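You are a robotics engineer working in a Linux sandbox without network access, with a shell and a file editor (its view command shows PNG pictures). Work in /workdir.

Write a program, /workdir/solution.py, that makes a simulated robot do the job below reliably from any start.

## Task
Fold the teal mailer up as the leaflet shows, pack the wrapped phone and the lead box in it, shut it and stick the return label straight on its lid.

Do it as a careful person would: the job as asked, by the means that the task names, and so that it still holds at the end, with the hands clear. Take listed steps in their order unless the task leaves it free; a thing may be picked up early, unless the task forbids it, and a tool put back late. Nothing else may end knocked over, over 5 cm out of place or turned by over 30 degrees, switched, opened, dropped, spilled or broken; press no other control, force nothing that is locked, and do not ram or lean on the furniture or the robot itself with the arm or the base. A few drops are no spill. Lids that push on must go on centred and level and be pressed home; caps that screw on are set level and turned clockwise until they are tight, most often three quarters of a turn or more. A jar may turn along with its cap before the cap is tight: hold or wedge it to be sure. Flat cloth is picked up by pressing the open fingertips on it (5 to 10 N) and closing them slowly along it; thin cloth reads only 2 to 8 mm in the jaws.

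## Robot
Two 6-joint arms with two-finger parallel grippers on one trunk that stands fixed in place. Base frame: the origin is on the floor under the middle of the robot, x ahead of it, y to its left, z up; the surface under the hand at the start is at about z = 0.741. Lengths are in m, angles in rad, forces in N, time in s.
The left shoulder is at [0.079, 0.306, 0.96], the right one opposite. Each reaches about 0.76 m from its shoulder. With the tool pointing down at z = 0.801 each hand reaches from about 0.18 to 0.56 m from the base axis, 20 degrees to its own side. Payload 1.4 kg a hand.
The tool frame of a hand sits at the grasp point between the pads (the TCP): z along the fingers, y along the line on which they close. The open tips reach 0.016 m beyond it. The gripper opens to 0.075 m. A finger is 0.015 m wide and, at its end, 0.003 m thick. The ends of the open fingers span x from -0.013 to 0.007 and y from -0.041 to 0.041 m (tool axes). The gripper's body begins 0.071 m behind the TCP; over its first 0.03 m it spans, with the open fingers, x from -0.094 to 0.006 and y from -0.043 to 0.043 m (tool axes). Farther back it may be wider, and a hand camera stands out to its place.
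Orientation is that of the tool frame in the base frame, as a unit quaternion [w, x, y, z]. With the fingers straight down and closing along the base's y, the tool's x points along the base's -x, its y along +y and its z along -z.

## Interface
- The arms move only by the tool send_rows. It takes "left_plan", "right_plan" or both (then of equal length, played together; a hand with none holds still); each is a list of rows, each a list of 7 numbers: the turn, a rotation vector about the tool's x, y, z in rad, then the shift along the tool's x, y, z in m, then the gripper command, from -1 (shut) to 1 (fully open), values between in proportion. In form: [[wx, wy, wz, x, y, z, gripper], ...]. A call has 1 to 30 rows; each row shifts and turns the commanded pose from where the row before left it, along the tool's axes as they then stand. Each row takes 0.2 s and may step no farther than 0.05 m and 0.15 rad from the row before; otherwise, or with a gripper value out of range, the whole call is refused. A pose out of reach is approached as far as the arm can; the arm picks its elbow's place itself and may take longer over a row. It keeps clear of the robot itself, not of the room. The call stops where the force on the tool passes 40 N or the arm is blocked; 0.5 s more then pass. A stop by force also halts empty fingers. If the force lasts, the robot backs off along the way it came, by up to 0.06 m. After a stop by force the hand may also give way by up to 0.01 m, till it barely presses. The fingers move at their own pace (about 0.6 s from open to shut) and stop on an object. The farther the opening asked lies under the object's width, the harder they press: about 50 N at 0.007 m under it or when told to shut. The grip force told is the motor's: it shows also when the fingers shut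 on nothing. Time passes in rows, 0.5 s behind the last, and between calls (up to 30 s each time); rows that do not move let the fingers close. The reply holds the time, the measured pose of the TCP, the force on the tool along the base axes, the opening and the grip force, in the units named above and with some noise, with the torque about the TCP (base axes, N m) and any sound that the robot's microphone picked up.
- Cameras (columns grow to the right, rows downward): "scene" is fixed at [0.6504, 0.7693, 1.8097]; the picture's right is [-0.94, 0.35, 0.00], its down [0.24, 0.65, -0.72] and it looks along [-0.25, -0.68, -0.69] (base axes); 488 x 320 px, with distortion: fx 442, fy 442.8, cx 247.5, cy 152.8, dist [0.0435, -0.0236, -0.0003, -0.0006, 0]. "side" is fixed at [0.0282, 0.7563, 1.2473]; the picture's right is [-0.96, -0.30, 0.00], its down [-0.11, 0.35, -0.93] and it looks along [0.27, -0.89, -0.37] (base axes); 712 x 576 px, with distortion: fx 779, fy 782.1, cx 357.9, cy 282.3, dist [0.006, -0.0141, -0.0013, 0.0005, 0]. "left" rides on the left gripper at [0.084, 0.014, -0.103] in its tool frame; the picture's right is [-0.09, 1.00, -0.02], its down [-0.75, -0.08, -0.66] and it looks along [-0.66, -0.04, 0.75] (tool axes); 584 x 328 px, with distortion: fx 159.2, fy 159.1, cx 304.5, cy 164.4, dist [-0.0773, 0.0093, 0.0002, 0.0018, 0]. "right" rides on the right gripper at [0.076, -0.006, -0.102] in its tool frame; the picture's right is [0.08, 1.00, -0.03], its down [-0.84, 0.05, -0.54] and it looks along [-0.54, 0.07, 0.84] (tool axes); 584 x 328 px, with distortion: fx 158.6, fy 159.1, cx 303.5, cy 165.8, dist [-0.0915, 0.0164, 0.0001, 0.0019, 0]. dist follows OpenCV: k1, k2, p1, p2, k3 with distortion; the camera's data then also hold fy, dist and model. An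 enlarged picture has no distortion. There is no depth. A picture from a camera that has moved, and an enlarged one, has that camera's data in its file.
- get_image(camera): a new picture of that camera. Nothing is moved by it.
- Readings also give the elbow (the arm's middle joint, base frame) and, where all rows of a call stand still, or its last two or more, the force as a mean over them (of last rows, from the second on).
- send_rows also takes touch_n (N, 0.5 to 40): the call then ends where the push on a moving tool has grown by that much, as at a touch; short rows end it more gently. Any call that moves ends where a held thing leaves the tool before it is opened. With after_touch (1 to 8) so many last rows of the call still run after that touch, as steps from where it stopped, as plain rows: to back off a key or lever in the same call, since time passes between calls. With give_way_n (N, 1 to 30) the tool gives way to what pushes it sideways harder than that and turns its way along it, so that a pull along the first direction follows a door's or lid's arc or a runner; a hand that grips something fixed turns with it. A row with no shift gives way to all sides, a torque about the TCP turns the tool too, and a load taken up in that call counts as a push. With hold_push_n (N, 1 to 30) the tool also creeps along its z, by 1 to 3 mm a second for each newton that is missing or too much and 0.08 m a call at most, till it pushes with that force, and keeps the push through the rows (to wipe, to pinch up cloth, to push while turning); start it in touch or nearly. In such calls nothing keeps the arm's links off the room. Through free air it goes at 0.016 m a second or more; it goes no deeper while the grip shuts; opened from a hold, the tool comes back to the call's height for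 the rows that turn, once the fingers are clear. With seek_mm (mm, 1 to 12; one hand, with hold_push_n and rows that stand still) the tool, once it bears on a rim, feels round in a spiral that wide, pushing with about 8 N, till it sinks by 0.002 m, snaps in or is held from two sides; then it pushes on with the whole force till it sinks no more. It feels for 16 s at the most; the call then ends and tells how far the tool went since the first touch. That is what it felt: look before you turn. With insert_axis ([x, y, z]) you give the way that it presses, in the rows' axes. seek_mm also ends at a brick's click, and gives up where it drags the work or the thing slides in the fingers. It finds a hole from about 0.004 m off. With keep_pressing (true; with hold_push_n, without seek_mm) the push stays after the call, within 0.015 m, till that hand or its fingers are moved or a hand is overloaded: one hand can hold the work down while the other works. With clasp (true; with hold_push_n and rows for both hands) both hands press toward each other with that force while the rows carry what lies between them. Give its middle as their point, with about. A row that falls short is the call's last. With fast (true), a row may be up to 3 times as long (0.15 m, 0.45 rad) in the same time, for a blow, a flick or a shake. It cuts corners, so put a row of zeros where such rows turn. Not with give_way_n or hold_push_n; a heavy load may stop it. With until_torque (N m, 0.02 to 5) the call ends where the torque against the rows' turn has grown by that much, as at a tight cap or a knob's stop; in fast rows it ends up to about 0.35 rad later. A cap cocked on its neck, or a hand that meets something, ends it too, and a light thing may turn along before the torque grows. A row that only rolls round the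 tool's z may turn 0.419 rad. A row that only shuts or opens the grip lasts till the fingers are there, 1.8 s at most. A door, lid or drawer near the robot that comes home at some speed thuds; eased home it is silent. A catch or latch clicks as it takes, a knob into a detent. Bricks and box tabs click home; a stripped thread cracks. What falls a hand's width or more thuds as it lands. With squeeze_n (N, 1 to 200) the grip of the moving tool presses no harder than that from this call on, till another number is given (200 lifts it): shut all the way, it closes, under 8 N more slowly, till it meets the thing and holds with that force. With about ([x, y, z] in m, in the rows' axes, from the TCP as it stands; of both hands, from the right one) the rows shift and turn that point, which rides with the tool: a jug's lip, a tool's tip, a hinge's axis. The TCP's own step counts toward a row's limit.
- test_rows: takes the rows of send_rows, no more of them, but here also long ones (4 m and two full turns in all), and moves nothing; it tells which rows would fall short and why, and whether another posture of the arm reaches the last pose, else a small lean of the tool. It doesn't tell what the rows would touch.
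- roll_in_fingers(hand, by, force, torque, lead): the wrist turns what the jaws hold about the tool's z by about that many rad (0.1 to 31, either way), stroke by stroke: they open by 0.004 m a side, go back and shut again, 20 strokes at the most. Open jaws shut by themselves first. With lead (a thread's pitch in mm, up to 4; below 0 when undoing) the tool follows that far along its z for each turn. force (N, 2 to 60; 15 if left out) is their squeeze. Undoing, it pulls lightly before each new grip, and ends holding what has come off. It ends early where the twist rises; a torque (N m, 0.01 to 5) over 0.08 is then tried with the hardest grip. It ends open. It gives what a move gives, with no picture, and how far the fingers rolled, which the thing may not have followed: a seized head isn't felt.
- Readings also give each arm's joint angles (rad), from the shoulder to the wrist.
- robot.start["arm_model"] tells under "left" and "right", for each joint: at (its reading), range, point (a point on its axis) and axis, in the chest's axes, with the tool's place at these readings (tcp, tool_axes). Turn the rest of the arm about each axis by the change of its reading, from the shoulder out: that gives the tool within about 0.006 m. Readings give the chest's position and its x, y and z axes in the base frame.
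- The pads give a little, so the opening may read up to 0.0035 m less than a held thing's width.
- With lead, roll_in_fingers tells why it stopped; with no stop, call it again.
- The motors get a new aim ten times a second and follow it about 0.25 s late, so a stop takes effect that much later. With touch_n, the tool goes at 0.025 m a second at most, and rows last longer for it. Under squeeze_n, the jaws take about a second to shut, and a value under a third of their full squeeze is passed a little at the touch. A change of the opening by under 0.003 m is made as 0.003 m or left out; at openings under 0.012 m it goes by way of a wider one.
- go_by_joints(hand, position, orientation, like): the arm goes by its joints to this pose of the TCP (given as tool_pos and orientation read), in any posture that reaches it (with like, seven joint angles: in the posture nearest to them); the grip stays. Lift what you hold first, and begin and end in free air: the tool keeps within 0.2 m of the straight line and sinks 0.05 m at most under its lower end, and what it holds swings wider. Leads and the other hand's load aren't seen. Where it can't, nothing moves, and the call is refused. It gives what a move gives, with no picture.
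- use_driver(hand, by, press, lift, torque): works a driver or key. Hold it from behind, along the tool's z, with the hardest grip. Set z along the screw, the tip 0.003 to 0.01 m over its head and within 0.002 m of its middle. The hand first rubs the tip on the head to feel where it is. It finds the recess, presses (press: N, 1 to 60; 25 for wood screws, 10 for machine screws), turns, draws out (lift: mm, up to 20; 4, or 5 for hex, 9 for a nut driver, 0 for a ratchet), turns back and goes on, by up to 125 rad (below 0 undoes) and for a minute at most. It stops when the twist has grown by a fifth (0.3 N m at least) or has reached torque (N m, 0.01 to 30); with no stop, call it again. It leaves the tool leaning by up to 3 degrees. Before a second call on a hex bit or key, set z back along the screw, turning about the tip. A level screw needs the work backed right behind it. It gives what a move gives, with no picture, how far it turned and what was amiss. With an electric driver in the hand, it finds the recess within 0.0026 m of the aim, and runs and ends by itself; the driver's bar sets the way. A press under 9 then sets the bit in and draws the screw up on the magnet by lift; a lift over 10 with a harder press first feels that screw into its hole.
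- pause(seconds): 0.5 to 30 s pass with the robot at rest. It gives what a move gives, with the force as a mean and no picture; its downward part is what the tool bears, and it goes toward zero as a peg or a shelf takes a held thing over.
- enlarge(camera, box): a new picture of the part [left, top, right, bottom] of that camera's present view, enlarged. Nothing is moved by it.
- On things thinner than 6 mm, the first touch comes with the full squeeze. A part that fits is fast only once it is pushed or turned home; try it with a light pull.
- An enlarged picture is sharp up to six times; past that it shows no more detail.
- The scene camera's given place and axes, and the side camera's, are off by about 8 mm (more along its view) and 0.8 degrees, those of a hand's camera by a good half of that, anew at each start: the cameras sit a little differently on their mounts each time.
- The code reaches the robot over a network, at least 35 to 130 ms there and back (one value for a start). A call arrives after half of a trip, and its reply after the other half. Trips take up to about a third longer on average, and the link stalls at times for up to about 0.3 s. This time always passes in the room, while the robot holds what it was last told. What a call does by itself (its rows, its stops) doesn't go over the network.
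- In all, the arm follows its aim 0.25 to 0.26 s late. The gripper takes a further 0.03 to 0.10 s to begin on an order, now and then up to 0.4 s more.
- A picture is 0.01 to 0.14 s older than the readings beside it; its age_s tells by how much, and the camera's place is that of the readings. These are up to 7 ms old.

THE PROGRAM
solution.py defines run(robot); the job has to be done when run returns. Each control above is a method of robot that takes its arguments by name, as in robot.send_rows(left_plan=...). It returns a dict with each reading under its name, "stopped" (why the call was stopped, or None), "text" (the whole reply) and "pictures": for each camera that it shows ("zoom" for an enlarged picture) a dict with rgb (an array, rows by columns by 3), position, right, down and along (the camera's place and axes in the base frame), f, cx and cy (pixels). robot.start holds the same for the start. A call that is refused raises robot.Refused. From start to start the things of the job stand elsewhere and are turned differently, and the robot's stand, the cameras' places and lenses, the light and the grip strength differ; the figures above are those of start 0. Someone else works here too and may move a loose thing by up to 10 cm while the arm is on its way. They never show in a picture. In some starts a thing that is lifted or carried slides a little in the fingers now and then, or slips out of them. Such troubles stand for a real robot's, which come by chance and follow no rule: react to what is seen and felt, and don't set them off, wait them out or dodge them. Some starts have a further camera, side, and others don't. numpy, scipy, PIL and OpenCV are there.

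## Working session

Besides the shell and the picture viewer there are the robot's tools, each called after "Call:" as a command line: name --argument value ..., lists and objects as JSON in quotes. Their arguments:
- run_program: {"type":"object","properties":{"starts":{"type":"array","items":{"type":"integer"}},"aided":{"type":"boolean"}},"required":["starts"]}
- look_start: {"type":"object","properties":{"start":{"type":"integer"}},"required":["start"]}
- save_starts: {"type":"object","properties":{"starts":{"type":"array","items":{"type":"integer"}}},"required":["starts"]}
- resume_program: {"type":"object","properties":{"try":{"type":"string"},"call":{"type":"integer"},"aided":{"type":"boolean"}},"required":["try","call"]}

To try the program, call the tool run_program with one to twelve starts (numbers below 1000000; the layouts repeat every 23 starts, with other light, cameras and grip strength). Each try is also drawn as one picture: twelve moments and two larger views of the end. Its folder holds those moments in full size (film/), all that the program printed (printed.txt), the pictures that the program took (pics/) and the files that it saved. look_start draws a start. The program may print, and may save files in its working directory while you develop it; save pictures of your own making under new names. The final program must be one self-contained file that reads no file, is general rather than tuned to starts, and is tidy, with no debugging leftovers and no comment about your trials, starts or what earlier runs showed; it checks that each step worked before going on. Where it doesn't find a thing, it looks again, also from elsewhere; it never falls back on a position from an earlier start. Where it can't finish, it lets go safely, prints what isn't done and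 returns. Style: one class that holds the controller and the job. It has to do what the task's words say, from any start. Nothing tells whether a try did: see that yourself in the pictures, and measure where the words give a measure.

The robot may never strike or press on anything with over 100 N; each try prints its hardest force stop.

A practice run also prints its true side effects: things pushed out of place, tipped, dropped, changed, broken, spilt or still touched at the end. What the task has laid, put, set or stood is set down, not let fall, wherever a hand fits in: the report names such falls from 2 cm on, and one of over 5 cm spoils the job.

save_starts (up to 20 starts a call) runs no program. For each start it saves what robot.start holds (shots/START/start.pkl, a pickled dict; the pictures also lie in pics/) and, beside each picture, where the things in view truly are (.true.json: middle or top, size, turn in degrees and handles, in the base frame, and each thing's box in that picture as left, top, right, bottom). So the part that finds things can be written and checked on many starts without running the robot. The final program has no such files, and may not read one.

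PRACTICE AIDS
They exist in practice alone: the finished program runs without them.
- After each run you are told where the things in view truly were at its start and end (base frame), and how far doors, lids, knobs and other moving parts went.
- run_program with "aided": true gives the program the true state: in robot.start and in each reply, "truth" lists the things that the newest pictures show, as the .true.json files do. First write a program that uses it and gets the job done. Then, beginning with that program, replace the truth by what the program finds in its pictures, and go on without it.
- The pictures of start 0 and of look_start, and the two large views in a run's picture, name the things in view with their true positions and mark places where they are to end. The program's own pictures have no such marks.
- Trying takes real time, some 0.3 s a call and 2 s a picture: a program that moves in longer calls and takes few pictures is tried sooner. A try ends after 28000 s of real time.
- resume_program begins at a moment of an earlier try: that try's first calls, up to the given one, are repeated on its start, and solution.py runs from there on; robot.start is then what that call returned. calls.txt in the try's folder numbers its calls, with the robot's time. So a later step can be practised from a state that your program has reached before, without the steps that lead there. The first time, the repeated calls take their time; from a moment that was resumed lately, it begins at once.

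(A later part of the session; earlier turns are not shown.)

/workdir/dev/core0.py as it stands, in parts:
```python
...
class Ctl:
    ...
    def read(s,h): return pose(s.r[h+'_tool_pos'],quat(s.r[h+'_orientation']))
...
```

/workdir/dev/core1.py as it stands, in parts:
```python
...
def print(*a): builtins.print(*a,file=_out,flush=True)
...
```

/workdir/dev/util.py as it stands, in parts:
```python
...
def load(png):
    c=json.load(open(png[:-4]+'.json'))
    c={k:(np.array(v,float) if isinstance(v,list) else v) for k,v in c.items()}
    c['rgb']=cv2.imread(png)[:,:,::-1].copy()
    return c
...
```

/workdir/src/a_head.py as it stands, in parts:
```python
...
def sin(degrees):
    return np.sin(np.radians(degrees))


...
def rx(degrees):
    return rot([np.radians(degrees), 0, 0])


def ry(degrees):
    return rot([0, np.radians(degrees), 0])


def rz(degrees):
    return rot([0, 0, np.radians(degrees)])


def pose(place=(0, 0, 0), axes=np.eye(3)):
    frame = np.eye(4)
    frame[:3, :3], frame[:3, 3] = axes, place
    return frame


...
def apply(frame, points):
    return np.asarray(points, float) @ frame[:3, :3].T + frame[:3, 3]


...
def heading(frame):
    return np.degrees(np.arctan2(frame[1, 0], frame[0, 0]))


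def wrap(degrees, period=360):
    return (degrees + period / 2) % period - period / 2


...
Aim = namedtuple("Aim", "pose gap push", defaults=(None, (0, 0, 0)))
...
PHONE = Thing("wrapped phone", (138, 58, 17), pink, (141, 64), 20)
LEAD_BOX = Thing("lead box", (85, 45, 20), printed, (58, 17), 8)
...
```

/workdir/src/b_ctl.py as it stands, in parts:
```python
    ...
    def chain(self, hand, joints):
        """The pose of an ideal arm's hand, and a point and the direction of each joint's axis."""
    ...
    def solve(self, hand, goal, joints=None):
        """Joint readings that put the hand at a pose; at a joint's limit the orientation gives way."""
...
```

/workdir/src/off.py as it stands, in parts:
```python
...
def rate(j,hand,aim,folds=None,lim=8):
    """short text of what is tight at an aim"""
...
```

View /workdir/view/a.png

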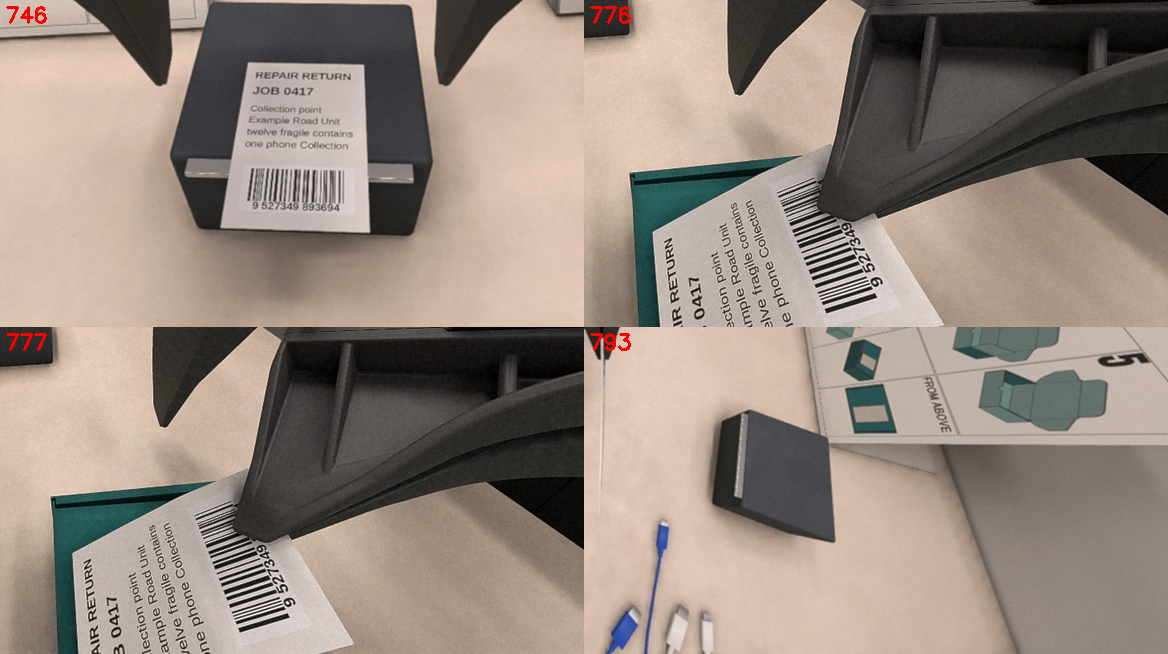

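View /workdir/view/b.png

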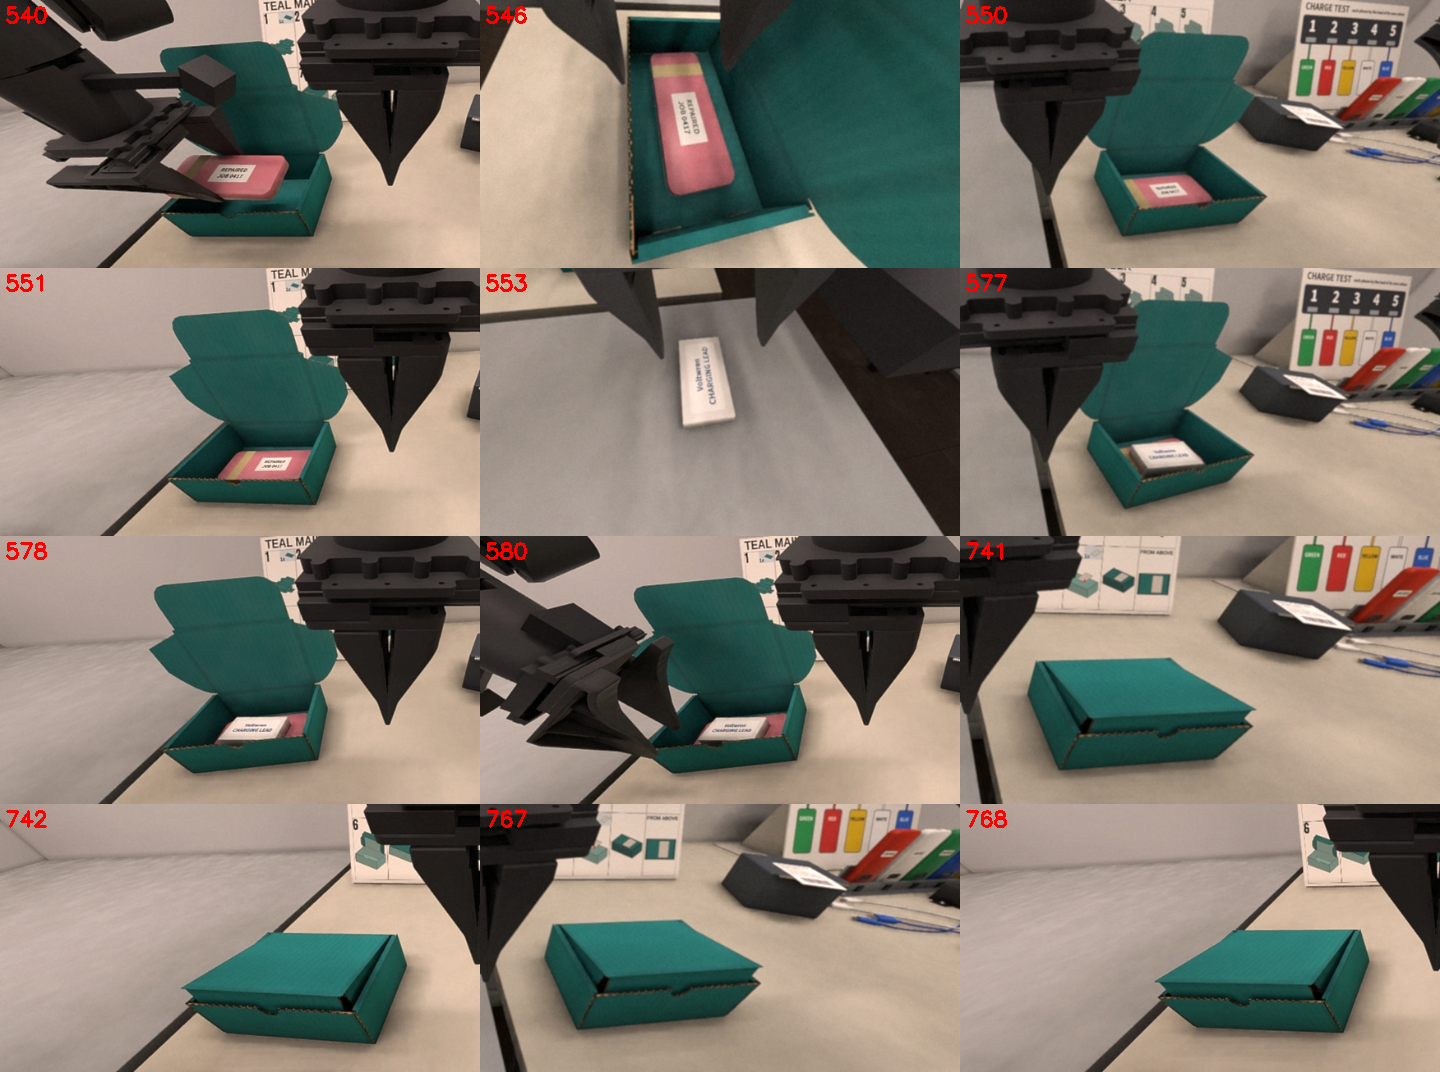

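```bash
cd /workdir; dev/P 123_start243 b 3 480 563 567 573 809 813 820 824 833 838; sed -n '689,720p' runs/123_start236/calls.txt | tr '\n' ';'; echo; sed -n '500,526p' runs/123_start243/calls.txt | tr '\n' ';'; echo;  sed -n '724,780p' runs/123_start243/calls.txt | tr '\n' ';'; cat src/off.py | head -120; cat src/x_exp.py
```

```text
689 1110.0 s enlarge;690 1110.8 s test_rows;691 1116.6 s send_rows;692 1117.6 s send_rows;693 1118.7 s send_rows;694 1119.7 s send_rows;695 1120.6 s send_rows;696 1122.4 s send_rows;697 1123.4 s send_rows;698 1124.4 s send_rows;699 1125.5 s send_rows;700 1126.5 s send_rows;701 1127.5 s send_rows;702 1128.5 s send_rows;703 1129.5 s send_rows;704 1130.5 s send_rows;705 1131.9 s send_rows;706 1135.5 s send_rows;707 1136.5 s send_rows;708 1139.7 s send_rows;709 1140.7 s send_rows;710 1141.7 s send_rows;711 1142.7 s send_rows;712 1143.7 s send_rows;713 1144.7 s send_rows;714 1145.7 s send_rows;715 1146.7 s send_rows;716 1147.7 s send_rows;717 1151.9 s send_rows;718 1152.0 s enlarge;719 1152.3 s enlarge;720 1156.4 s send_rows;
500 852.5 s enlarge;501 857.5 s send_rows;502 857.7 s enlarge;503 859.2 s send_rows;504 860.3 s send_rows;505 861.3 s send_rows;506 862.8 s send_rows;507 864.8 s send_rows;508 866.0 s pause;509 867.4 s send_rows;510 869.6 s send_rows;511 870.8 s send_rows;512 871.1 s enlarge;513 874.7 s send_rows;514 875.8 s send_rows;515 875.9 s enlarge;516 878.3 s send_rows;517 879.4 s send_rows;518 881.2 s send_rows;519 882.4 s send_rows;520 883.5 s send_rows;521 883.6 s enlarge;522 884.7 s send_rows;523 888.7 s send_rows;524 890.2 s send_rows;525 890.3 s enlarge;526 890.5 s enlarge;
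724 1258.2 s send_rows;725 1258.3 s enlarge;726 1259.1 s test_rows;727 1263.8 s send_rows;728 1264.9 s send_rows;729 1265.9 s send_rows;730 1267.0 s send_rows;731 1268.0 s send_rows;732 1269.1 s send_rows;733 1270.1 s send_rows;734 1272.0 s send_rows;735 1273.0 s send_rows;736 1274.0 s send_rows;737 1275.1 s send_rows;738 1276.1 s send_rows;739 1277.1 s send_rows;740 1278.2 s send_rows;741 1279.2 s send_rows;742 1280.3 s send_rows;743 1281.7 s send_rows;744 1285.4 s send_rows;745 1286.5 s send_rows;746 1290.1 s send_rows;747 1291.2 s send_rows;748 1292.3 s send_rows;749 1296.2 s send_rows;750 1296.3 s enlarge;751 1300.6 s send_rows;752 1301.9 s send_rows;753 1305.5 s send_rows;754 1305.6 s enlarge;755 1307.1 s send_rows;756 1310.8 s send_rows;757 1311.8 s send_rows;758 1312.9 s send_rows;759 1313.9 s send_rows;760 1318.0 s send_rows;761 1318.1 s enlarge;762 1322.5 s send_rows;763 1323.9 s send_rows;764 1327.3 s send_rows;765 1327.5 s enlarge;766 1328.9 s send_rows;767 1332.6 s send_rows;768 1333.7 s send_rows;769 1334.9 s send_rows;770 1335.9 s send_rows;771 1337.0 s send_rows;772 1341.0 s send_rows;773 1341.2 s enlarge;774 1345.5 s send_rows;775 1346.8 s send_rows;776 1350.2 s send_rows;777 1350.4 s enlarge;778 1350.9 s enlarge;779 1352.5 s send_rows;780 1354.0 s send_rows;import pickle,glob,sys,numpy as np,cv2
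sys.path.insert(0,'/workdir/src')
from lib import *
from rep import *
np.set_printoptions(suppress=True, linewidth=220, precision=1)
def job(run,name):
    f=sorted(glob.glob(f'/workdir/runs/{run}*/ck_{name}.pkl'))[0]
    j=Packer.__new__(Packer);j.__dict__.update(pickle.load(open(f,'rb'))['d']);j.note=print;return j
def mkview(t):
    rgb=cv2.imdecode(t[3],1).astype(np.float32);return View(t[0],t[1],t[2],rgb,*Packer.find_teal(rgb))
G=np.array(list(product(np.arange(-208,210,6.),np.arange(-112,280,6.),[0])));G=np.vstack([G[panel_at(G)<255],EDGES.place-0.6*EDGES.outward]);GP=panel_at(G);G,GP=G[GP<255],GP[GP<255]
def skin(j,folds=None):
    f=(j.box@panel_frames(folds or j.folds))[GP];return np.einsum('nij,nj->ni',f[:,:3,:3],G)+f[:,:3,3]
def sbox(p,lo,hi):
    b=abs(p-np.add(lo,hi)/2)-np.subtract(hi,lo)/2;return norm(np.maximum(b,0),axis=1)+np.minimum(b.max(1),0)
def sdf(T,gap,pts):
    p=apply(inv(T),pts);d=-p[:,2];Z=[0,14,28,47,61,70,86]
    e=np.interp(d,Z,[-6,-18,-30,-47,-70,-98,-98]);t=np.minimum(np.interp(d,Z,[2.3,4.5,6.7,14,20,24,24]),max(43-gap/2,12));y=abs(p[:,1])-gap/2
    b=np.c_[np.maximum(p[:,0]-6,(e-p[:,0])*.72),np.maximum(-y if gap>1 else -9,(y-t)*.97),np.maximum(-d,d-86)]
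    cyl=np.c_[norm(p[:,:2]-(-44,0),axis=1)-32,abs(d-160)-55]
    S=lambda b:norm(np.maximum(b,0),axis=1)+np.minimum(b.max(1),0)
    return dict(fin=S(b),body=np.minimum(sbox(p,(-98,-43,-108),(6,43,-86)),S(cyl)),cam=np.minimum(sbox(p,(70,-25,-150),(103,25,-112)),sbox(p,(-20,-6,-140),(75,6,-125))))
def short(n): return ''.join(w[0] for w in n.split()) if 'wing' not in n else n[0]+'W'
def cmd(j,h,a,s=1):
    q=j.solve(h,a.pose);return j.chain(h,q+s*np.array(a.push)@j.jacobian(h,q)[:3]/STIFFNESS)
def apart(j,h,a,b,modes=((0,0),(1,1))):
    R=[]
    for s,t in modes:
        A,B=cmd(j,h,a,s),cmd(j,OTHER[h],b,t)
        seg=lambda P:np.vstack([np.linspace(a,b,12) for a,b in zip(P[2:],P[3:])])
        R.append((min(d.min() for d in sdf(B[0],b.gap,j.bulk(Aim(A[0],a.gap))).values()),norm(seg(A[1])[:,None]-seg(B[1]),axis=2).min()))
    return np.min(R,axis=0)
def rate(j,hand,aim,folds=None,lim=8):
    """short text of what is tight at an aim"""
    out=[];gap=aim.gap or 0
    s=j.shortfall(hand,aim.pose,aim.push)
    if s>.6: out.append('REACH%.0f'%s)
    B=j.bulk(Aim(aim.pose,gap));h=B[2*len(FINGER):,2].min()-j.box[2,3]
    if h<32: out.append('table%.0f'%h)
    for k,d in sdf(aim.pose,gap,skin(j,folds)).items():
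        for i,n in enumerate(NAMES):
            m=d[GP==i].min()
            if m<(lim if k!='fin' else lim/2): out.append('%s/%s%.0f'%(k[0],short(n),m))
    o=j.arms[OTHER[hand]];m,k=apart(j,hand,Aim(aim.pose,gap,aim.push),Aim(o.goal,o.gap,o.push))
    if m<25: out.append('OTHER%.0f'%m)
    if k<100: out.append('ARMS%.0f'%k)
    return ' '.join(out)
class Dry(Packer):
    def read_joints(s,h): return s.arms[h].joints
    def send(s,p): return True
    def wait(s,t): pass
    def squeeze(s,h,f,gap=0):
        s.arms[h].gap=gap;return 1.8
    def shot(s,*a,**k): pass
    def where(s,*a,**k): pass
    snap=report=things=peek=see=checkpoint=where
    def ang(s,n): return 0
    def opening(s,h): return s.arms[h].gap
    def look(s,*names,**k):
        for n in names: s.folds[n]=88
    def settle(s,*a): pass
    def trial(s,*a): pass
    def against(s,hand,name,angle,*a,**k):
        r=Packer.against(s,hand,name,angle,*a,**k);i0=NAMES.index(name);p=apply(inv(s.box@panel_frames({**s.folds,name:angle})[i0]),s.bulk(r)[:2*len(FINGER)]);p=p[panel_at(p)==i0];s.touch[r.pose.tobytes()]=abs(p[p[:,2].argmax(),:2]).round();s.memo[r.pose.tobytes()]={name:angle};return r
    def track(s,hand,aim,count):
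        m=s.memo.get(aim.pose.tobytes(),{})
        r=rate(s,hand,Aim(aim.pose,s.arms[hand].gap if aim.gap is None else aim.gap),{**s.folds,**m},s.lim)
        if r and r!=s.last: print(' ',hand[0],(apply(inv(s.box),aim.pose[:3,3])*(SIDE[hand],1,1)).round().astype(int),*[round(x) for x in m.values()],r,s.touch.get(aim.pose.tobytes(),''))
        s.last=r
        try: return Packer.track(s,hand,aim,count)
        except Unfinished: s.arms[hand].goal=aim.pose;s.arms[hand].joints=s.solve(hand,aim.pose);print('  UNREACHABLE');return []
def dry(run,name,X=400,Y=0,yaw=-90,**folds):
    j=job(run,name);j.__class__=Dry;j.memo={};j.touch={};j.lim=8;j.note=lambda *a:0;j.last='';j.box=pose((X,Y,j.box[2,3]),rz(yaw))
    for n in NAMES: j.folds[n]=folds.get(short(n),0)
    for h,a in j.arms.items(): a.goal=j.rest_pose(h);a.joints=j.solve(h,a.goal);a.push=np.zeros(3);a.astray=False
    return j
def overlay(j,views,w=520,crop=True):
    r=[]
    for v in views:
        im=np.clip(v.rgb*1.25,0,255).astype(np.uint8)[...,::-1].copy();im[v.vote==0]=im[v.vote==0]//2+(60,0,60);k=3;im=cv2.resize(im,None,fx=k,fy=k)
        px=j.visible_edges(v,j.box,j.folds)[1]
        for p in px: cv2.circle(im,tuple(np.int32(p*k+1).tolist()),2,(0,0,255),-1)
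        if crop and len(px):
            c=(px.min(0)+px.max(0))/2*k;h=(np.ptp(px,axis=0)/(1,.7)).max()*k*.58
            im=cv2.getRectSubPix(im,(int(2*h),int(1.4*h)),tuple(c))
        r.append(cv2.resize(im[::-1,::-1],(w,int(.7*w)),interpolation=cv2.INTER_AREA))
    return np.hstack(r)
def relook(code):
    a,b,c=code.split('/');d=pickle.load(open(f'/workdir/runs/{a}_start{b}/look{int(c):04d}.pkl','rb'))
    j=Packer.__new__(Packer);j.locked=d.get('locked',set());j.box=d['box'];j.folds=dict(d['folds']);V=[mkview(v) for v in d['views']];j.found=j.interpret(V,list(d['ranges']));return j,V,d

import json
def pics(run):
    R=[]
    for f in sorted(glob.glob(f'/workdir/runs/{run}/pics/*_zoom.json'),key=lambda f:int(f.split('/')[-1].split('_')[0])):
        c=json.load(open(f));c['n']=int(f.split('/')[-1].split('_')[0]);c['file']=f[:-4]+'png';R.append(c)
    return R
def picview(c):
    rgb=cv2.GaussianBlur(cv2.imread(c['file'])[...,::-1].astype(np.float32),(0,0),.7)
    return View(Packer.camera_pose(c),c['f'],np.array([c['cx'],c['cy']]),rgb,None,None)
def surveys(run):
    P=pics(run);R=[];k=0
    while k<len(P)-3:
        if all(P[k+i]['n']==P[k]['n']+i and norm(np.subtract(P[k+i]['position'],P[k]['position']))<.002 for i in range(4)): R.append(P[k:k+4]);k+=4
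        else: k+=1
    return R
def ortho(views,around,half):
    steps=np.arange(-half,half+1.);grid=np.dstack([*np.meshgrid(steps,steps),np.zeros((len(steps),)*2)])+around
    return cv2.GaussianBlur(np.max([Packer.sample(v.rgb,Packer.project(v,grid),0) for v in views],axis=0),(0,0),.7)

    def lerr(self,top,tag=''):
        t=self.robot.truth['return label'];T=pose(1e3*np.array(t['centre'])+self.G,rz(t['yaw']));self.note(tag,'label err',vec((inv(T)@top)[:3,3],1),'%.1f'%wrap(heading(top)-t['yaw']),'' if 'return label' in self.robot.fresh else '?')

    def lab(self,tag,cam='side'):
        self.shot(cam,55,apply(self.box,(20,-10,65)),False);self.shot('scene',save=False);t=self.robot.truth['return label'];m=self.robot.truth['lid']
        self.note(tag,'label',vec(apply(inv(self.box),1e3*np.array(t['centre'])+self.G)),'%.0f'%(t['yaw']-heading(self.box)),'tilt',t['tilt'],t['foot_top_z'],'lid',vec(apply(inv(self.box),1e3*np.array(m['centre'])+self.G)),m['now'])

    def grips(self):
        L=[(566,-201,-99),(481,-386,-92),(534,-435,-103),(376,-322,-71),(577,-269,-122),(339,-300,-90)]
        goal=self.box@pose((20,0,57))
        for x,y,yaw in L:
            top=pose((x,y,self.box[2,3]+74),rz(yaw))
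            above=[pose(top[:3,3]+(-40,0,90),rz(-90)@rx(back)@DOWN) for back in (10,0,20,30)]
            self.fly("right",Aim(min(above,key=lambda spot:round(self.shortfall("right",spot))),OPEN),160)
            for grip in product((-30,-15,0,15,30,45),(90,-90)):
                p,q=self.flattest(top,grip),max(20,self.flattest(goal,grip))
                if max(p,q)>45: continue
                A=self.flight(self.arms['right'].goal,self.on_label(top,grip,p,-60,0,26),150)+[self.on_label(top,grip,p)]
                B=self.flight(A[-1].pose,self.on_label(goal,grip,q),155)
                r=[]
                for aims in (A,A+B):
                    self.answer='-';self.passable('right',aims);r.append(self.answer.replace('\n',' ')[:170])
                self.note(x,y,yaw,grip,p,q,r[0],'|',r[1] if r[1]!=r[0] else '')

    def botch(self):
        def p(l, f=2): return self.at('left', 0, 58 - 85 * sin(l), 60 + 85 * cos(l), 30, max(-10, l / 2 - 20), 90, 0, push=(0, 0, -f))
        def pinch(lid, tuck, gap=0, radius=25, push=(0, 0, -3)): return self.on_tuck(15, lid, tuck, radius, lid + tuck, gap, 0, push)
        t = self.folds['tuck flap']
        self.fly('left', pinch(2, t, 30, 75, (0, 0, 0)), 220); self.move('left', pinch(2, t, 30, 25, (0, 0, 0)), pinch(2, t, 13, 25, (0, 0, 0))); self.squeeze('left', 20)
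        self.move('left', pinch(2, t), pinch(20, 45), pinch(48, 35), speed=30); self.move('left', pinch(28, 45), speed=30); self.release('left', 30); self.move('left', pinch(28, 45, 30, 70, (0, 0, 0)))
        self.fly('left', p(15, 0), 220); self.move('left', *map(p, (30, 45, 60, 75, 90)), p(90, 5), speed=30); self.move('left', p(70, 0), p(40, 0)); self.fly('left', self.at('left', 150, -60, 170), 170)
        self.ready(*HANDS); self.folds.update({"lid": 55, "tuck flap": 45}); self.look("lid", "tuck flap")

    def probe(self):
        self.folds.update({'left wall top':80,'left inner wall':100});self.fold_side('left')
```

View /workdir/view/b.png

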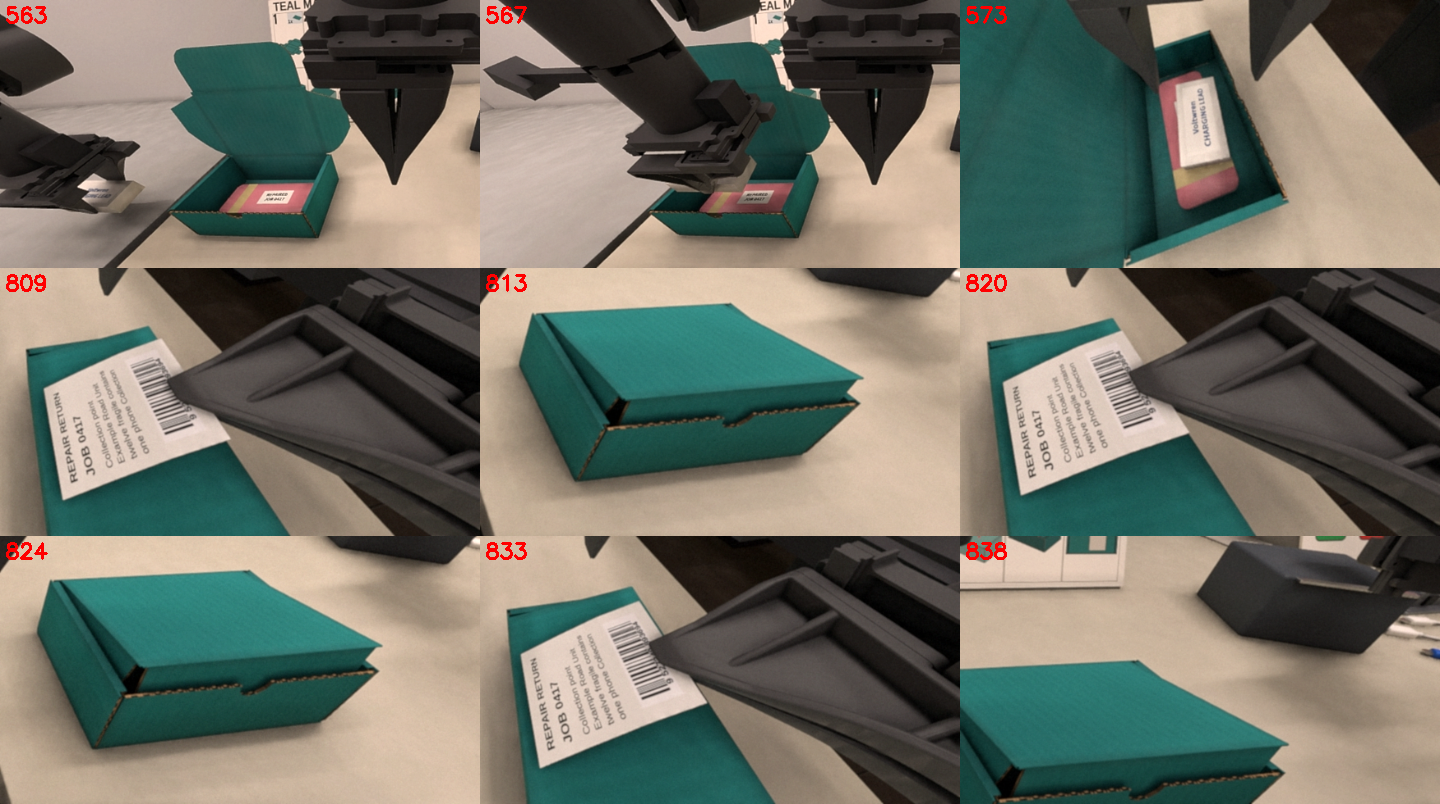

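```bash
cd /workdir; dev/P 123_start243 b 3 480 589 602 603 627 628 655 656 681 682 706 707 722; ls -d runs/1[12]* | sed 's/runs\///' | awk -F_ '{a[$1]=a[$1]" "substr($2,6)} END{for(k in a) print k":"a[k]}' | sort; d=$(ls -d runs/120_* | head -1); sed -n '/checkpoint fold_sides/,/checkpoint pack/p' $d/out.txt | cut -c1-200; sed -n 285,304p src/e_fold.py
```

```text
110: 6
111: 0 13 14 15 18 19 21 3 4 5 7 9
112: 23 24 25 26 29 30 31 33 36 38 43 44
113: 30
114: 30
115: 30
116: 26
117: 30
118: 24 26 27 28 30 32 34 35 37 39 40 41
119: 40
120: 37 40 42 45 46 47
121: 115 117 121 123 125 128 129 130 134 135 136 137
122: 230 231 233 234 235 237 239 241 242 246 247 248
123: 232 236 238 240 243 244 245 249 250 251 252
    def wall_grip(self, hand, gap=0, press=0, height=4):
        """An aim with the front wall between the fingers, one of which stands on the base."""
        return self.at(hand, 47, -56 - gap / 12, height, 28, 1.5, 90, gap, push=(0, 0, -press))

    def take_front_wall(self, hand):
        self.fly(hand, self.wall_grip(hand, 40, height=75), 80)
        self.watch(OTHER[hand])
        self.move(hand, self.wall_grip(hand, 40, height=25), self.wall_grip(hand, 13, height=6), speed=60)
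        self.settle(hand)
        self.watch(OTHER[hand])
        self.squeeze(hand, 3)
        self.move(hand, self.wall_grip(hand), self.wall_grip(hand, press=8), speed=20)
        self.squeeze(hand, 30)
        self.folds["front wall"] = 88

    def leave_front_wall(self, hand):
        self.move(hand, self.arms[hand].goal)
        self.release(hand, 24)
        self.move(hand, raised(self.arms[hand].goal, 80))
```

View /workdir/view/b.png

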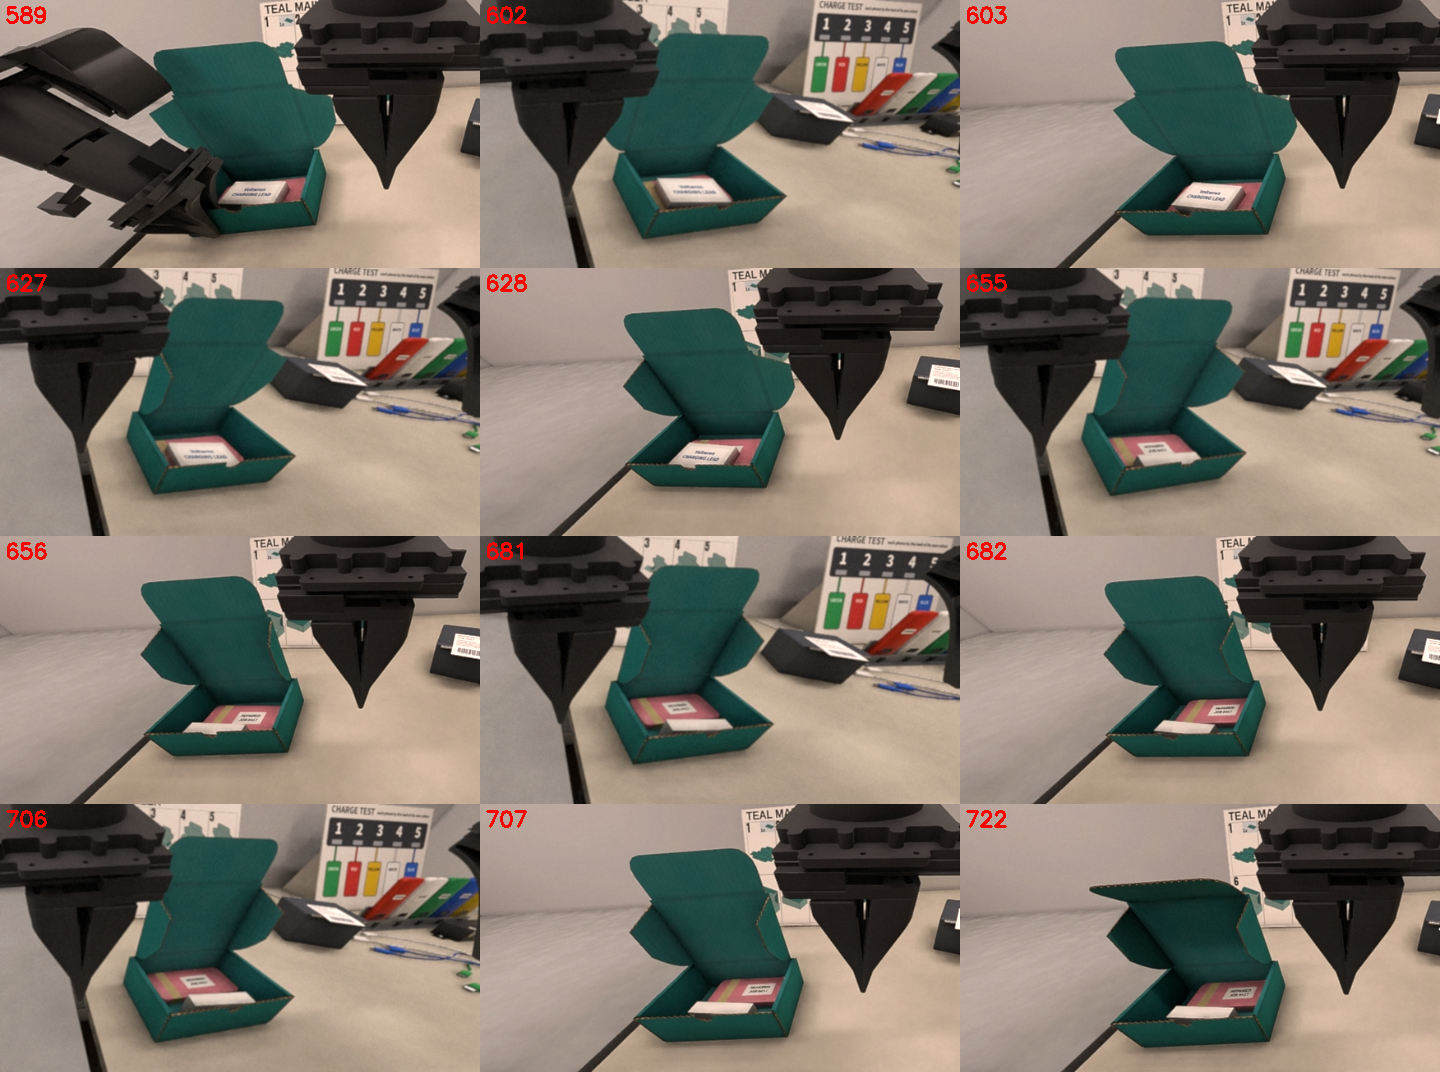

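```bash
cd /workdir; sed -n '/checkpoint fold_sides/,/checkpoint pack/p' runs/120_start45/out.txt | cut -c1-200; dev/T <<'E'
import os,re
for d in sorted(glob.glob('/workdir/runs/1[012]*')):
    if not os.path.exists(d+'/ck_pack.pkl') or not os.path.exists(d+'/ck_fold_sides.pkl'): continue
    a=pickle.load(open(d+'/ck_fold_sides.pkl','rb'))['n'];b=pickle.load(open(d+'/ck_pack.pkl','rb'))['n']
    txt=open(d+'/out.txt').read();txt=txt[txt.index('checkpoint fold_sides'):txt.index('checkpoint pack')]
    out=[];B0=None
    for f in sorted(glob.glob(d+'/look*.pkl')):
        n=int(f[-8:-4])
        if not a<n<=b: continue
        k=pickle.load(open(f,'rb'));t=k['truth']
        if 'teal mailer' not in t: continue
        T=lambda n:pose(1e3*np.array(t[n]['centre']),rz(t[n]['yaw']))
        B=T('teal mailer');s=''
        for name in ('lead box','wrapped phone'):
            if name in t:
                R=inv(B)@T(name)
                if abs(R[0,3])<80: s='%s(%.0f,%.0f,%.0f;%.0f)'%(name[0].replace('w','p'),*R[:3,3],wrap(heading(R),90));break
        if s: out.append(s+('' if len(k['views'])==1 or B0 is None else ' B(%.0f,%.0f;%.0f)'%(*(inv(B0)@B)[:2,3],heading(inv(B0)@B))))
        B0=B
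    print(d.split('/')[-1].replace('start',''),*out)
E
```

```text
112_23 p(0,-24,91;0) p(1,1,9;0) B(-1,-3;-1) p(1,1,9;0) B(0,0;-0) p(1,1,9;0) l(-0,-25,93;0) l(-2,-6,27;1) B(0,0;-0)
112_25 p(-4,-24,89;-2) p(-4,1,9;-1) B(-3,-4;-0) p(-4,1,9;-1) l(-5,-24,92;-2) l(-9,-5,28;1) B(0,-0;-0)
112_29 p(-1,-22,85;0) p(-3,-1,10;-1) B(-2,-2;-0) p(-3,-1,10;-1) l(-1,-24,93;-1) l(-3,-1,29;1) B(0,-0;-0)
112_31 p(-2,-26,88;-1) p(-1,2,10;-2) B(0,-2;-0) p(-1,2,10;-2) l(-4,-26,90;0) l(-6,-1,28;0) B(0,0;-0)
112_33 p(-1,-24,90;0) p(-4,-0,10;0) B(-2,-1;2) p(-4,-0,10;0) l(-1,-26,94;0) l(1,-2,29;2) B(-1,-0;0)
112_36 p(-2,-27,87;0) p(-2,-1,9;0) B(-4,-3;0) p(-2,-1,9;0) B(0,0;0) p(-2,-1,9;0) B(0,0;0) p(-2,-1,9;0) B(0,0;0) p(-2,-1,9;0) l(3,-27,76;1) l(-5,-12,27;0) B(-1,-3;-1)
112_38 p(-0,-22,89;0) p(-2,1,9;0) B(-1,-1;1) p(-2,1,9;0) l(-2,-23,91;0) l(-5,-3,28;1) B(0,0;0)
112_43 p(-7,-29,83;0) p(-4,1,9;-1) B(-1,-2;1) p(-4,1,9;-1) l(-3,-25,91;0) l(-6,-3,28;1) B(0,0;0)
112_44 p(-1,-21,89;0) p(-1,1,10;2) B(-3,-4;-0) p(-1,1,10;2) l(0,-21,90;1) l(-3,-2,28;1) B(-0,1;-0)
118_24 p(-2,-22,90;1) p(-4,-0,9;0) B(-3,-2;0) p(-4,-0,9;0) l(-1,-25,90;0) l(-4,-3,29;1) B(-0,0;0)
118_26 p(-4,-27,86;1) p(-3,2,9;0) B(-2,-4;-0) p(-3,2,9;0) l(-3,-24,92;0) l(-5,-3,28;0) B(0,0;-0)
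118_27 p(-1,-20,87;1) p(-0,1,9;2) B(-1,3;-1) p(-0,1,9;2) l(-6,-20,89;1) l(-6,-2,27;1) B(0,0;0)
118_28 p(-4,-25,91;1) p(-4,0,10;0) B(-1,-4;1) p(-4,0,10;0) l(-2,-26,91;0) l(-3,-6,28;0) B(0,0;-0)
118_30 p(-1,-23,85;-1) p(1,2,9;3) B(-3,2;-2) p(1,2,9;3) B(0,0;0) p(1,2,9;3) l(-2,-26,91;1) l(-3,-1,27;1) B(0,0;0)
118_32 p(-2,-21,91;1) p(-4,2,9;0) B(1,2;1) p(-4,2,9;0) l(-1,-23,93;0) l(-0,-8,27;-3) B(-3,7;4)
118_34 p(-3,-21,93;1) p(-6,-0,10;0) B(0,-0;1) p(-6,-0,10;0) l(-3,-25,95;1) l(-6,-9,29;-2) B(-2,4;3)
118_35 p(-1,-24,88;-1) p(-5,4,10;-6) B(4,-6;5) p(-5,4,10;-6) l(-3,-23,91;0) l(-2,-2,28;-1) B(-1,1;1)
118_39 p(1,-20,89;0) p(-1,-0,10;0) B(-1,-2;1) p(-1,-0,10;0) l(-5,-25,95;0) l(3,2,28;-4) B(-11,-7;5)
118_40 p(-1,-24,90;-2) p(-2,-2,10;-2) B(-3,-2;1) p(-2,-2,10;-2) l(-2,-24,94;-2) l(-5,-4,28;1) B(0,0;0)
118_41 p(-0,-21,87;0) p(-6,5,9;-6) B(4,-5;5) p(-6,5,9;-6) l(-4,-22,90;0) l(-5,-8,28;-4) B(0,7;5)
```

```bash
cd /workdir; for r in 118_start{24,28,30,32,34,35,39,41} 112_start{23,33}; do echo -n "$r "; sed -n '/checkpoint fold_sides/,/checkpoint pack/p' runs/$r/out.txt | grep grasp | sed 's/.*grasp//' | tr '\n' ' '; echo; done; sed -n '/checkpoint fold_sides/,/checkpoint pack/p' runs/118_start41/out.txt | cut -c1-200;  dev/T <<'E'
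j=dry('118_start41','fold_sides',428,90,-90,fw=89,bw=90,low=90,row=90,lwt=90,rwt=90,liw=90,riw=90,lfe=90,rfe=90,lbe=90,rbe=90,l=0)
j.lim=30
for thing,level in ((PHONE,17.75),(LEAD_BOX,37.75)):
  for tilt in (6,):
    goal=j.box@pose((0,7,level+thing.size[1]/2*sin(tilt)),rx(tilt))
    for flip,pitch in product((0,180),(-30,-15,0,15,30)):
        g=goal@pose((0,0,5-thing.size[2]),rz(flip)@rx(180)@ry(pitch))
        q=j.solve('left',g);P=apply(inv(j.box),j.chain('left',q)[1])
        print(thing.name[0],flip,pitch,rate(j,'left',Aim(g,thing.size[1]+8),lim=24),P[3].round(),P[4].round())
E
```

```text
118_start24  wrapped phone [  0.    0.  -12.    0.    3.1   0. ] 58.0  lead box [  0.    0.  -15.    0.    3.1   0. ] 45.0 
118_start28  wrapped phone [  0.    0.  -12.    0.    3.1   0. ] 58.0  lead box [  0.    0.  -15.    0.    3.1   0. ] 42.0 
118_start30  wrapped phone [  0.    0.  -12.    0.    3.1   0. ] 57.7  wrapped phone [  0.    0.  -12.    0.    3.1   0. ] 57.7  lead box [  0.    0.  -15.    3.1   0.    0. ] 28.0  lead box [  0.    0.  -15.    0.    3.1   0. ] 39.9 
118_start32  wrapped phone [  0.    0.  -12.    0.    3.1   0. ] 57.8  lead box [  0.    0.  -15.    3.1   0.    0. ] 42.7 
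118_start34  wrapped phone [  0.    0.  -12.    0.    3.1   0. ] 57.9  lead box [  0.    0.  -15.    3.1   0.    0. ] 40.9 
118_start35  wrapped phone [  0.    0.  -12.    3.1   0.    0. ] 57.8  lead box [  0.    0.  -15.    3.1   0.    0. ] 41.300000000000004 
118_start39  wrapped phone [  0.    0.  -12.    0.    3.1   0. ] 58.0  lead box [  0.    0.  -15.    3.1   0.    0. ] 44.2 
118_start41  wrapped phone [  0.    0.  -12.    3.1   0.    0. ] 57.7  lead box [  0.    0.  -15.    3.1   0.    0. ] 42.9 
112_start23  wrapped phone [  0.    0.  -12.    3.1   0.    0. ] 57.8  lead box [  0.    0.  -15.    3.1   0.    0. ] 28.0  lead box [  0.    0.  -15.    0.    3.1   0. ] 44.8 
112_start33  wrapped phone [  0.    0.  -12.    0.    3.1   0. ] 57.9  lead box [  0.    0.  -15.    3.1   0.    0. ] 45.0 
[564 t837 c25] == checkpoint fold_sides call 564
[572 t849 c25] grasp wrapped phone [  0.    0.  -12.    3.1   0.    0. ] 57.7
[582 t859 c25] look 228 0.58 [442.  67.] -94.5 err [-0.  2.] 0.5 tilt 0 fw=89 bw=90
[582 t859 c25] watch 2
[585 t864 c26] look 187 0.48 [442.  67.] -94.5 err [-0.  2.] 0.5 tilt 0 fw=89(89) bw=90(89)
[585 t864 c26] watch 2
[591 t872 c26] things retu (492,-370) 4 err (4,-0) 0 wrap (440,68) -96 err (-2,1) 0 lead (304,380) 90 err (0,8) 1
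[596 t879 c27] look 445 0.53 [439.  64.] -89.4 err [1. 3.] 0.6 tilt 0 fw=89 bw=90
[604 t892 c27] grasp lead box [  0.    0.  -15.    3.1   0.    0. ] 42.9
[611 t899 c27] look 259 0.62 [437.  63.] -89.3 err [-1.  2.] 0.7 tilt 0 fw=89 bw=90
[611 t899 c27] watch 3
[615 t905 c28] look 202 0.48 [437.  62.] -89.4 err [-0.  1.] 0.6 tilt 0 fw=89(89) bw=90(89)
[615 t905 c28] watch 2
[621 t913 c28] things retu (492,-370) 4 err (4,-0) 0 wrap (440,68) -96 err (-5,-0) -5 lead (434,66) -90 err (-2,1) -1
[626 t919 c29] look 400 0.50 [447.  65.] -84.9 err [3. 4.] 0.1 tilt 0 fw=89 bw=90
[627 t921 c29] == checkpoint pack call 627
w 0 -30 REACH19 f/b4 f/bw6 f/l7 b/fw24 b/l13 b/tf24 [ 28. -12. 266.] [ 48.  18. 190.]
w 0 -15 REACH11 f/b4 f/bw7 f/l7 b/l14 b/lW20 [-13. -15. 268.] [  9.  23. 196.]
w 0 0 REACH5 f/b5 f/bw7 f/l7 f/lW10 b/l14 b/lW14 [-55. -22. 261.] [-34.  24. 194.]
w 0 15 f/b4 f/bw6 f/l7 f/lfe-4 f/lbe-2 f/lW8 f/low-5 f/lwt-6 f/liw-6 b/fw20 b/bw24 b/l12 b/lfe14 b/lbe22 b/lW11 b/low11 b/lwt11 b/liw12 [-96. -32. 243.] [-78.  21. 180.]
w 0 30 table30 f/b3 f/bw5 f/l7 f/lfe-6 f/lbe-6 f/lW8 f/low-6 f/lwt-3 f/liw-6 b/fw17 b/bw11 b/l10 b/lfe-1 b/lbe5 b/lW10 b/low-5 b/lwt-5 b/liw-3 [-134.  -32.  214.] [-122.   24.  153.]
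w 180 -30 f/b3 f/bw7 f/l7 b/fw24 b/l13 b/tf24 [-65. -42. 256.] [-39.  16. 202.]
w 180 -15 f/b4 f/bw7 f/l7 b/l14 b/rW20 [-16. -35. 266.] [ 13.  15. 205.]
w 180 0 f/b5 f/bw7 f/l7 f/rW10 b/l14 b/rW14 [ 37. -25. 263.] [ 66.  15. 195.]
w 180 15 f/b4 f/bw6 f/l7 f/rfe-6 f/rbe-2 f/rW8 f/row-5 f/rwt-6 f/riw-6 b/fw20 b/bw24 b/l12 b/rfe14 b/rbe22 b/rW11 b/row11 b/rwt11 b/riw12 [ 91. -12. 246.] [114.  15. 170.]
w 180 30 table30 f/b3 f/bw5 f/l7 f/rfe-5 f/rbe-5 f/rW8 f/row-6 f/rwt-3 f/riw-6 b/fw17 b/bw11 b/l10 b/rfe-1 b/rbe5 b/rW10 b/row-5 b/rwt-5 b/riw-3 [142.   3. 213.] [155.  16. 131.]
l 0 -30 REACH18 f/l9 b/l12 b/tf19 [ 28. -12. 282.] [ 48.  18. 207.]
l 0 -15 REACH11 f/l10 b/l13 b/tf21 b/lW19 [-13. -14. 284.] [  8.  24. 213.]
l 0 0 REACH5 f/l10 f/lW12 b/l14 b/lW14 [-55. -22. 277.] [-34.  24. 210.]
l 0 15 f/l8 f/lfe11 f/lW9 f/low8 f/lwt6 f/liw6 b/l12 b/lW11 [-96. -32. 260.] [-78.  21. 197.]
l 0 30 f/bw6 f/l7 f/lfe-7 f/lbe-6 f/lW8 f/low-8 f/lwt-7 f/liw-8 b/fw21 b/bw21 b/l10 b/lfe12 b/lbe19 b/lW9 b/low9 b/lwt9 b/liw11 [-134.  -32.  230.] [-122.   25.  170.]
l 180 -30 f/l9 b/l12 b/tf19 [-65. -42. 272.] [-39.  17. 218.]
l 180 -15 f/l10 b/l13 b/tf21 b/rW19 [-16. -35. 282.] [ 13.  15. 222.]
l 180 0 f/l10 f/rW11 b/l14 b/rW14 [ 37. -25. 279.] [ 66.  15. 211.]
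l 180 15 f/l9 f/rfe11 f/rW9 f/row8 f/rwt6 f/riw6 b/l12 b/rW11 [ 91. -12. 262.] [114.  16. 186.]
l 180 30 f/bw6 f/l7 f/rfe-8 f/rbe-8 f/rW8 f/row-8 f/rwt-7 f/riw-8 b/fw21 b/bw21 b/l10 b/rfe12 b/rbe19 b/rW9 b/row9 b/rwt9 b/riw11 [142.   3. 230.] [154.  16. 148.]
```

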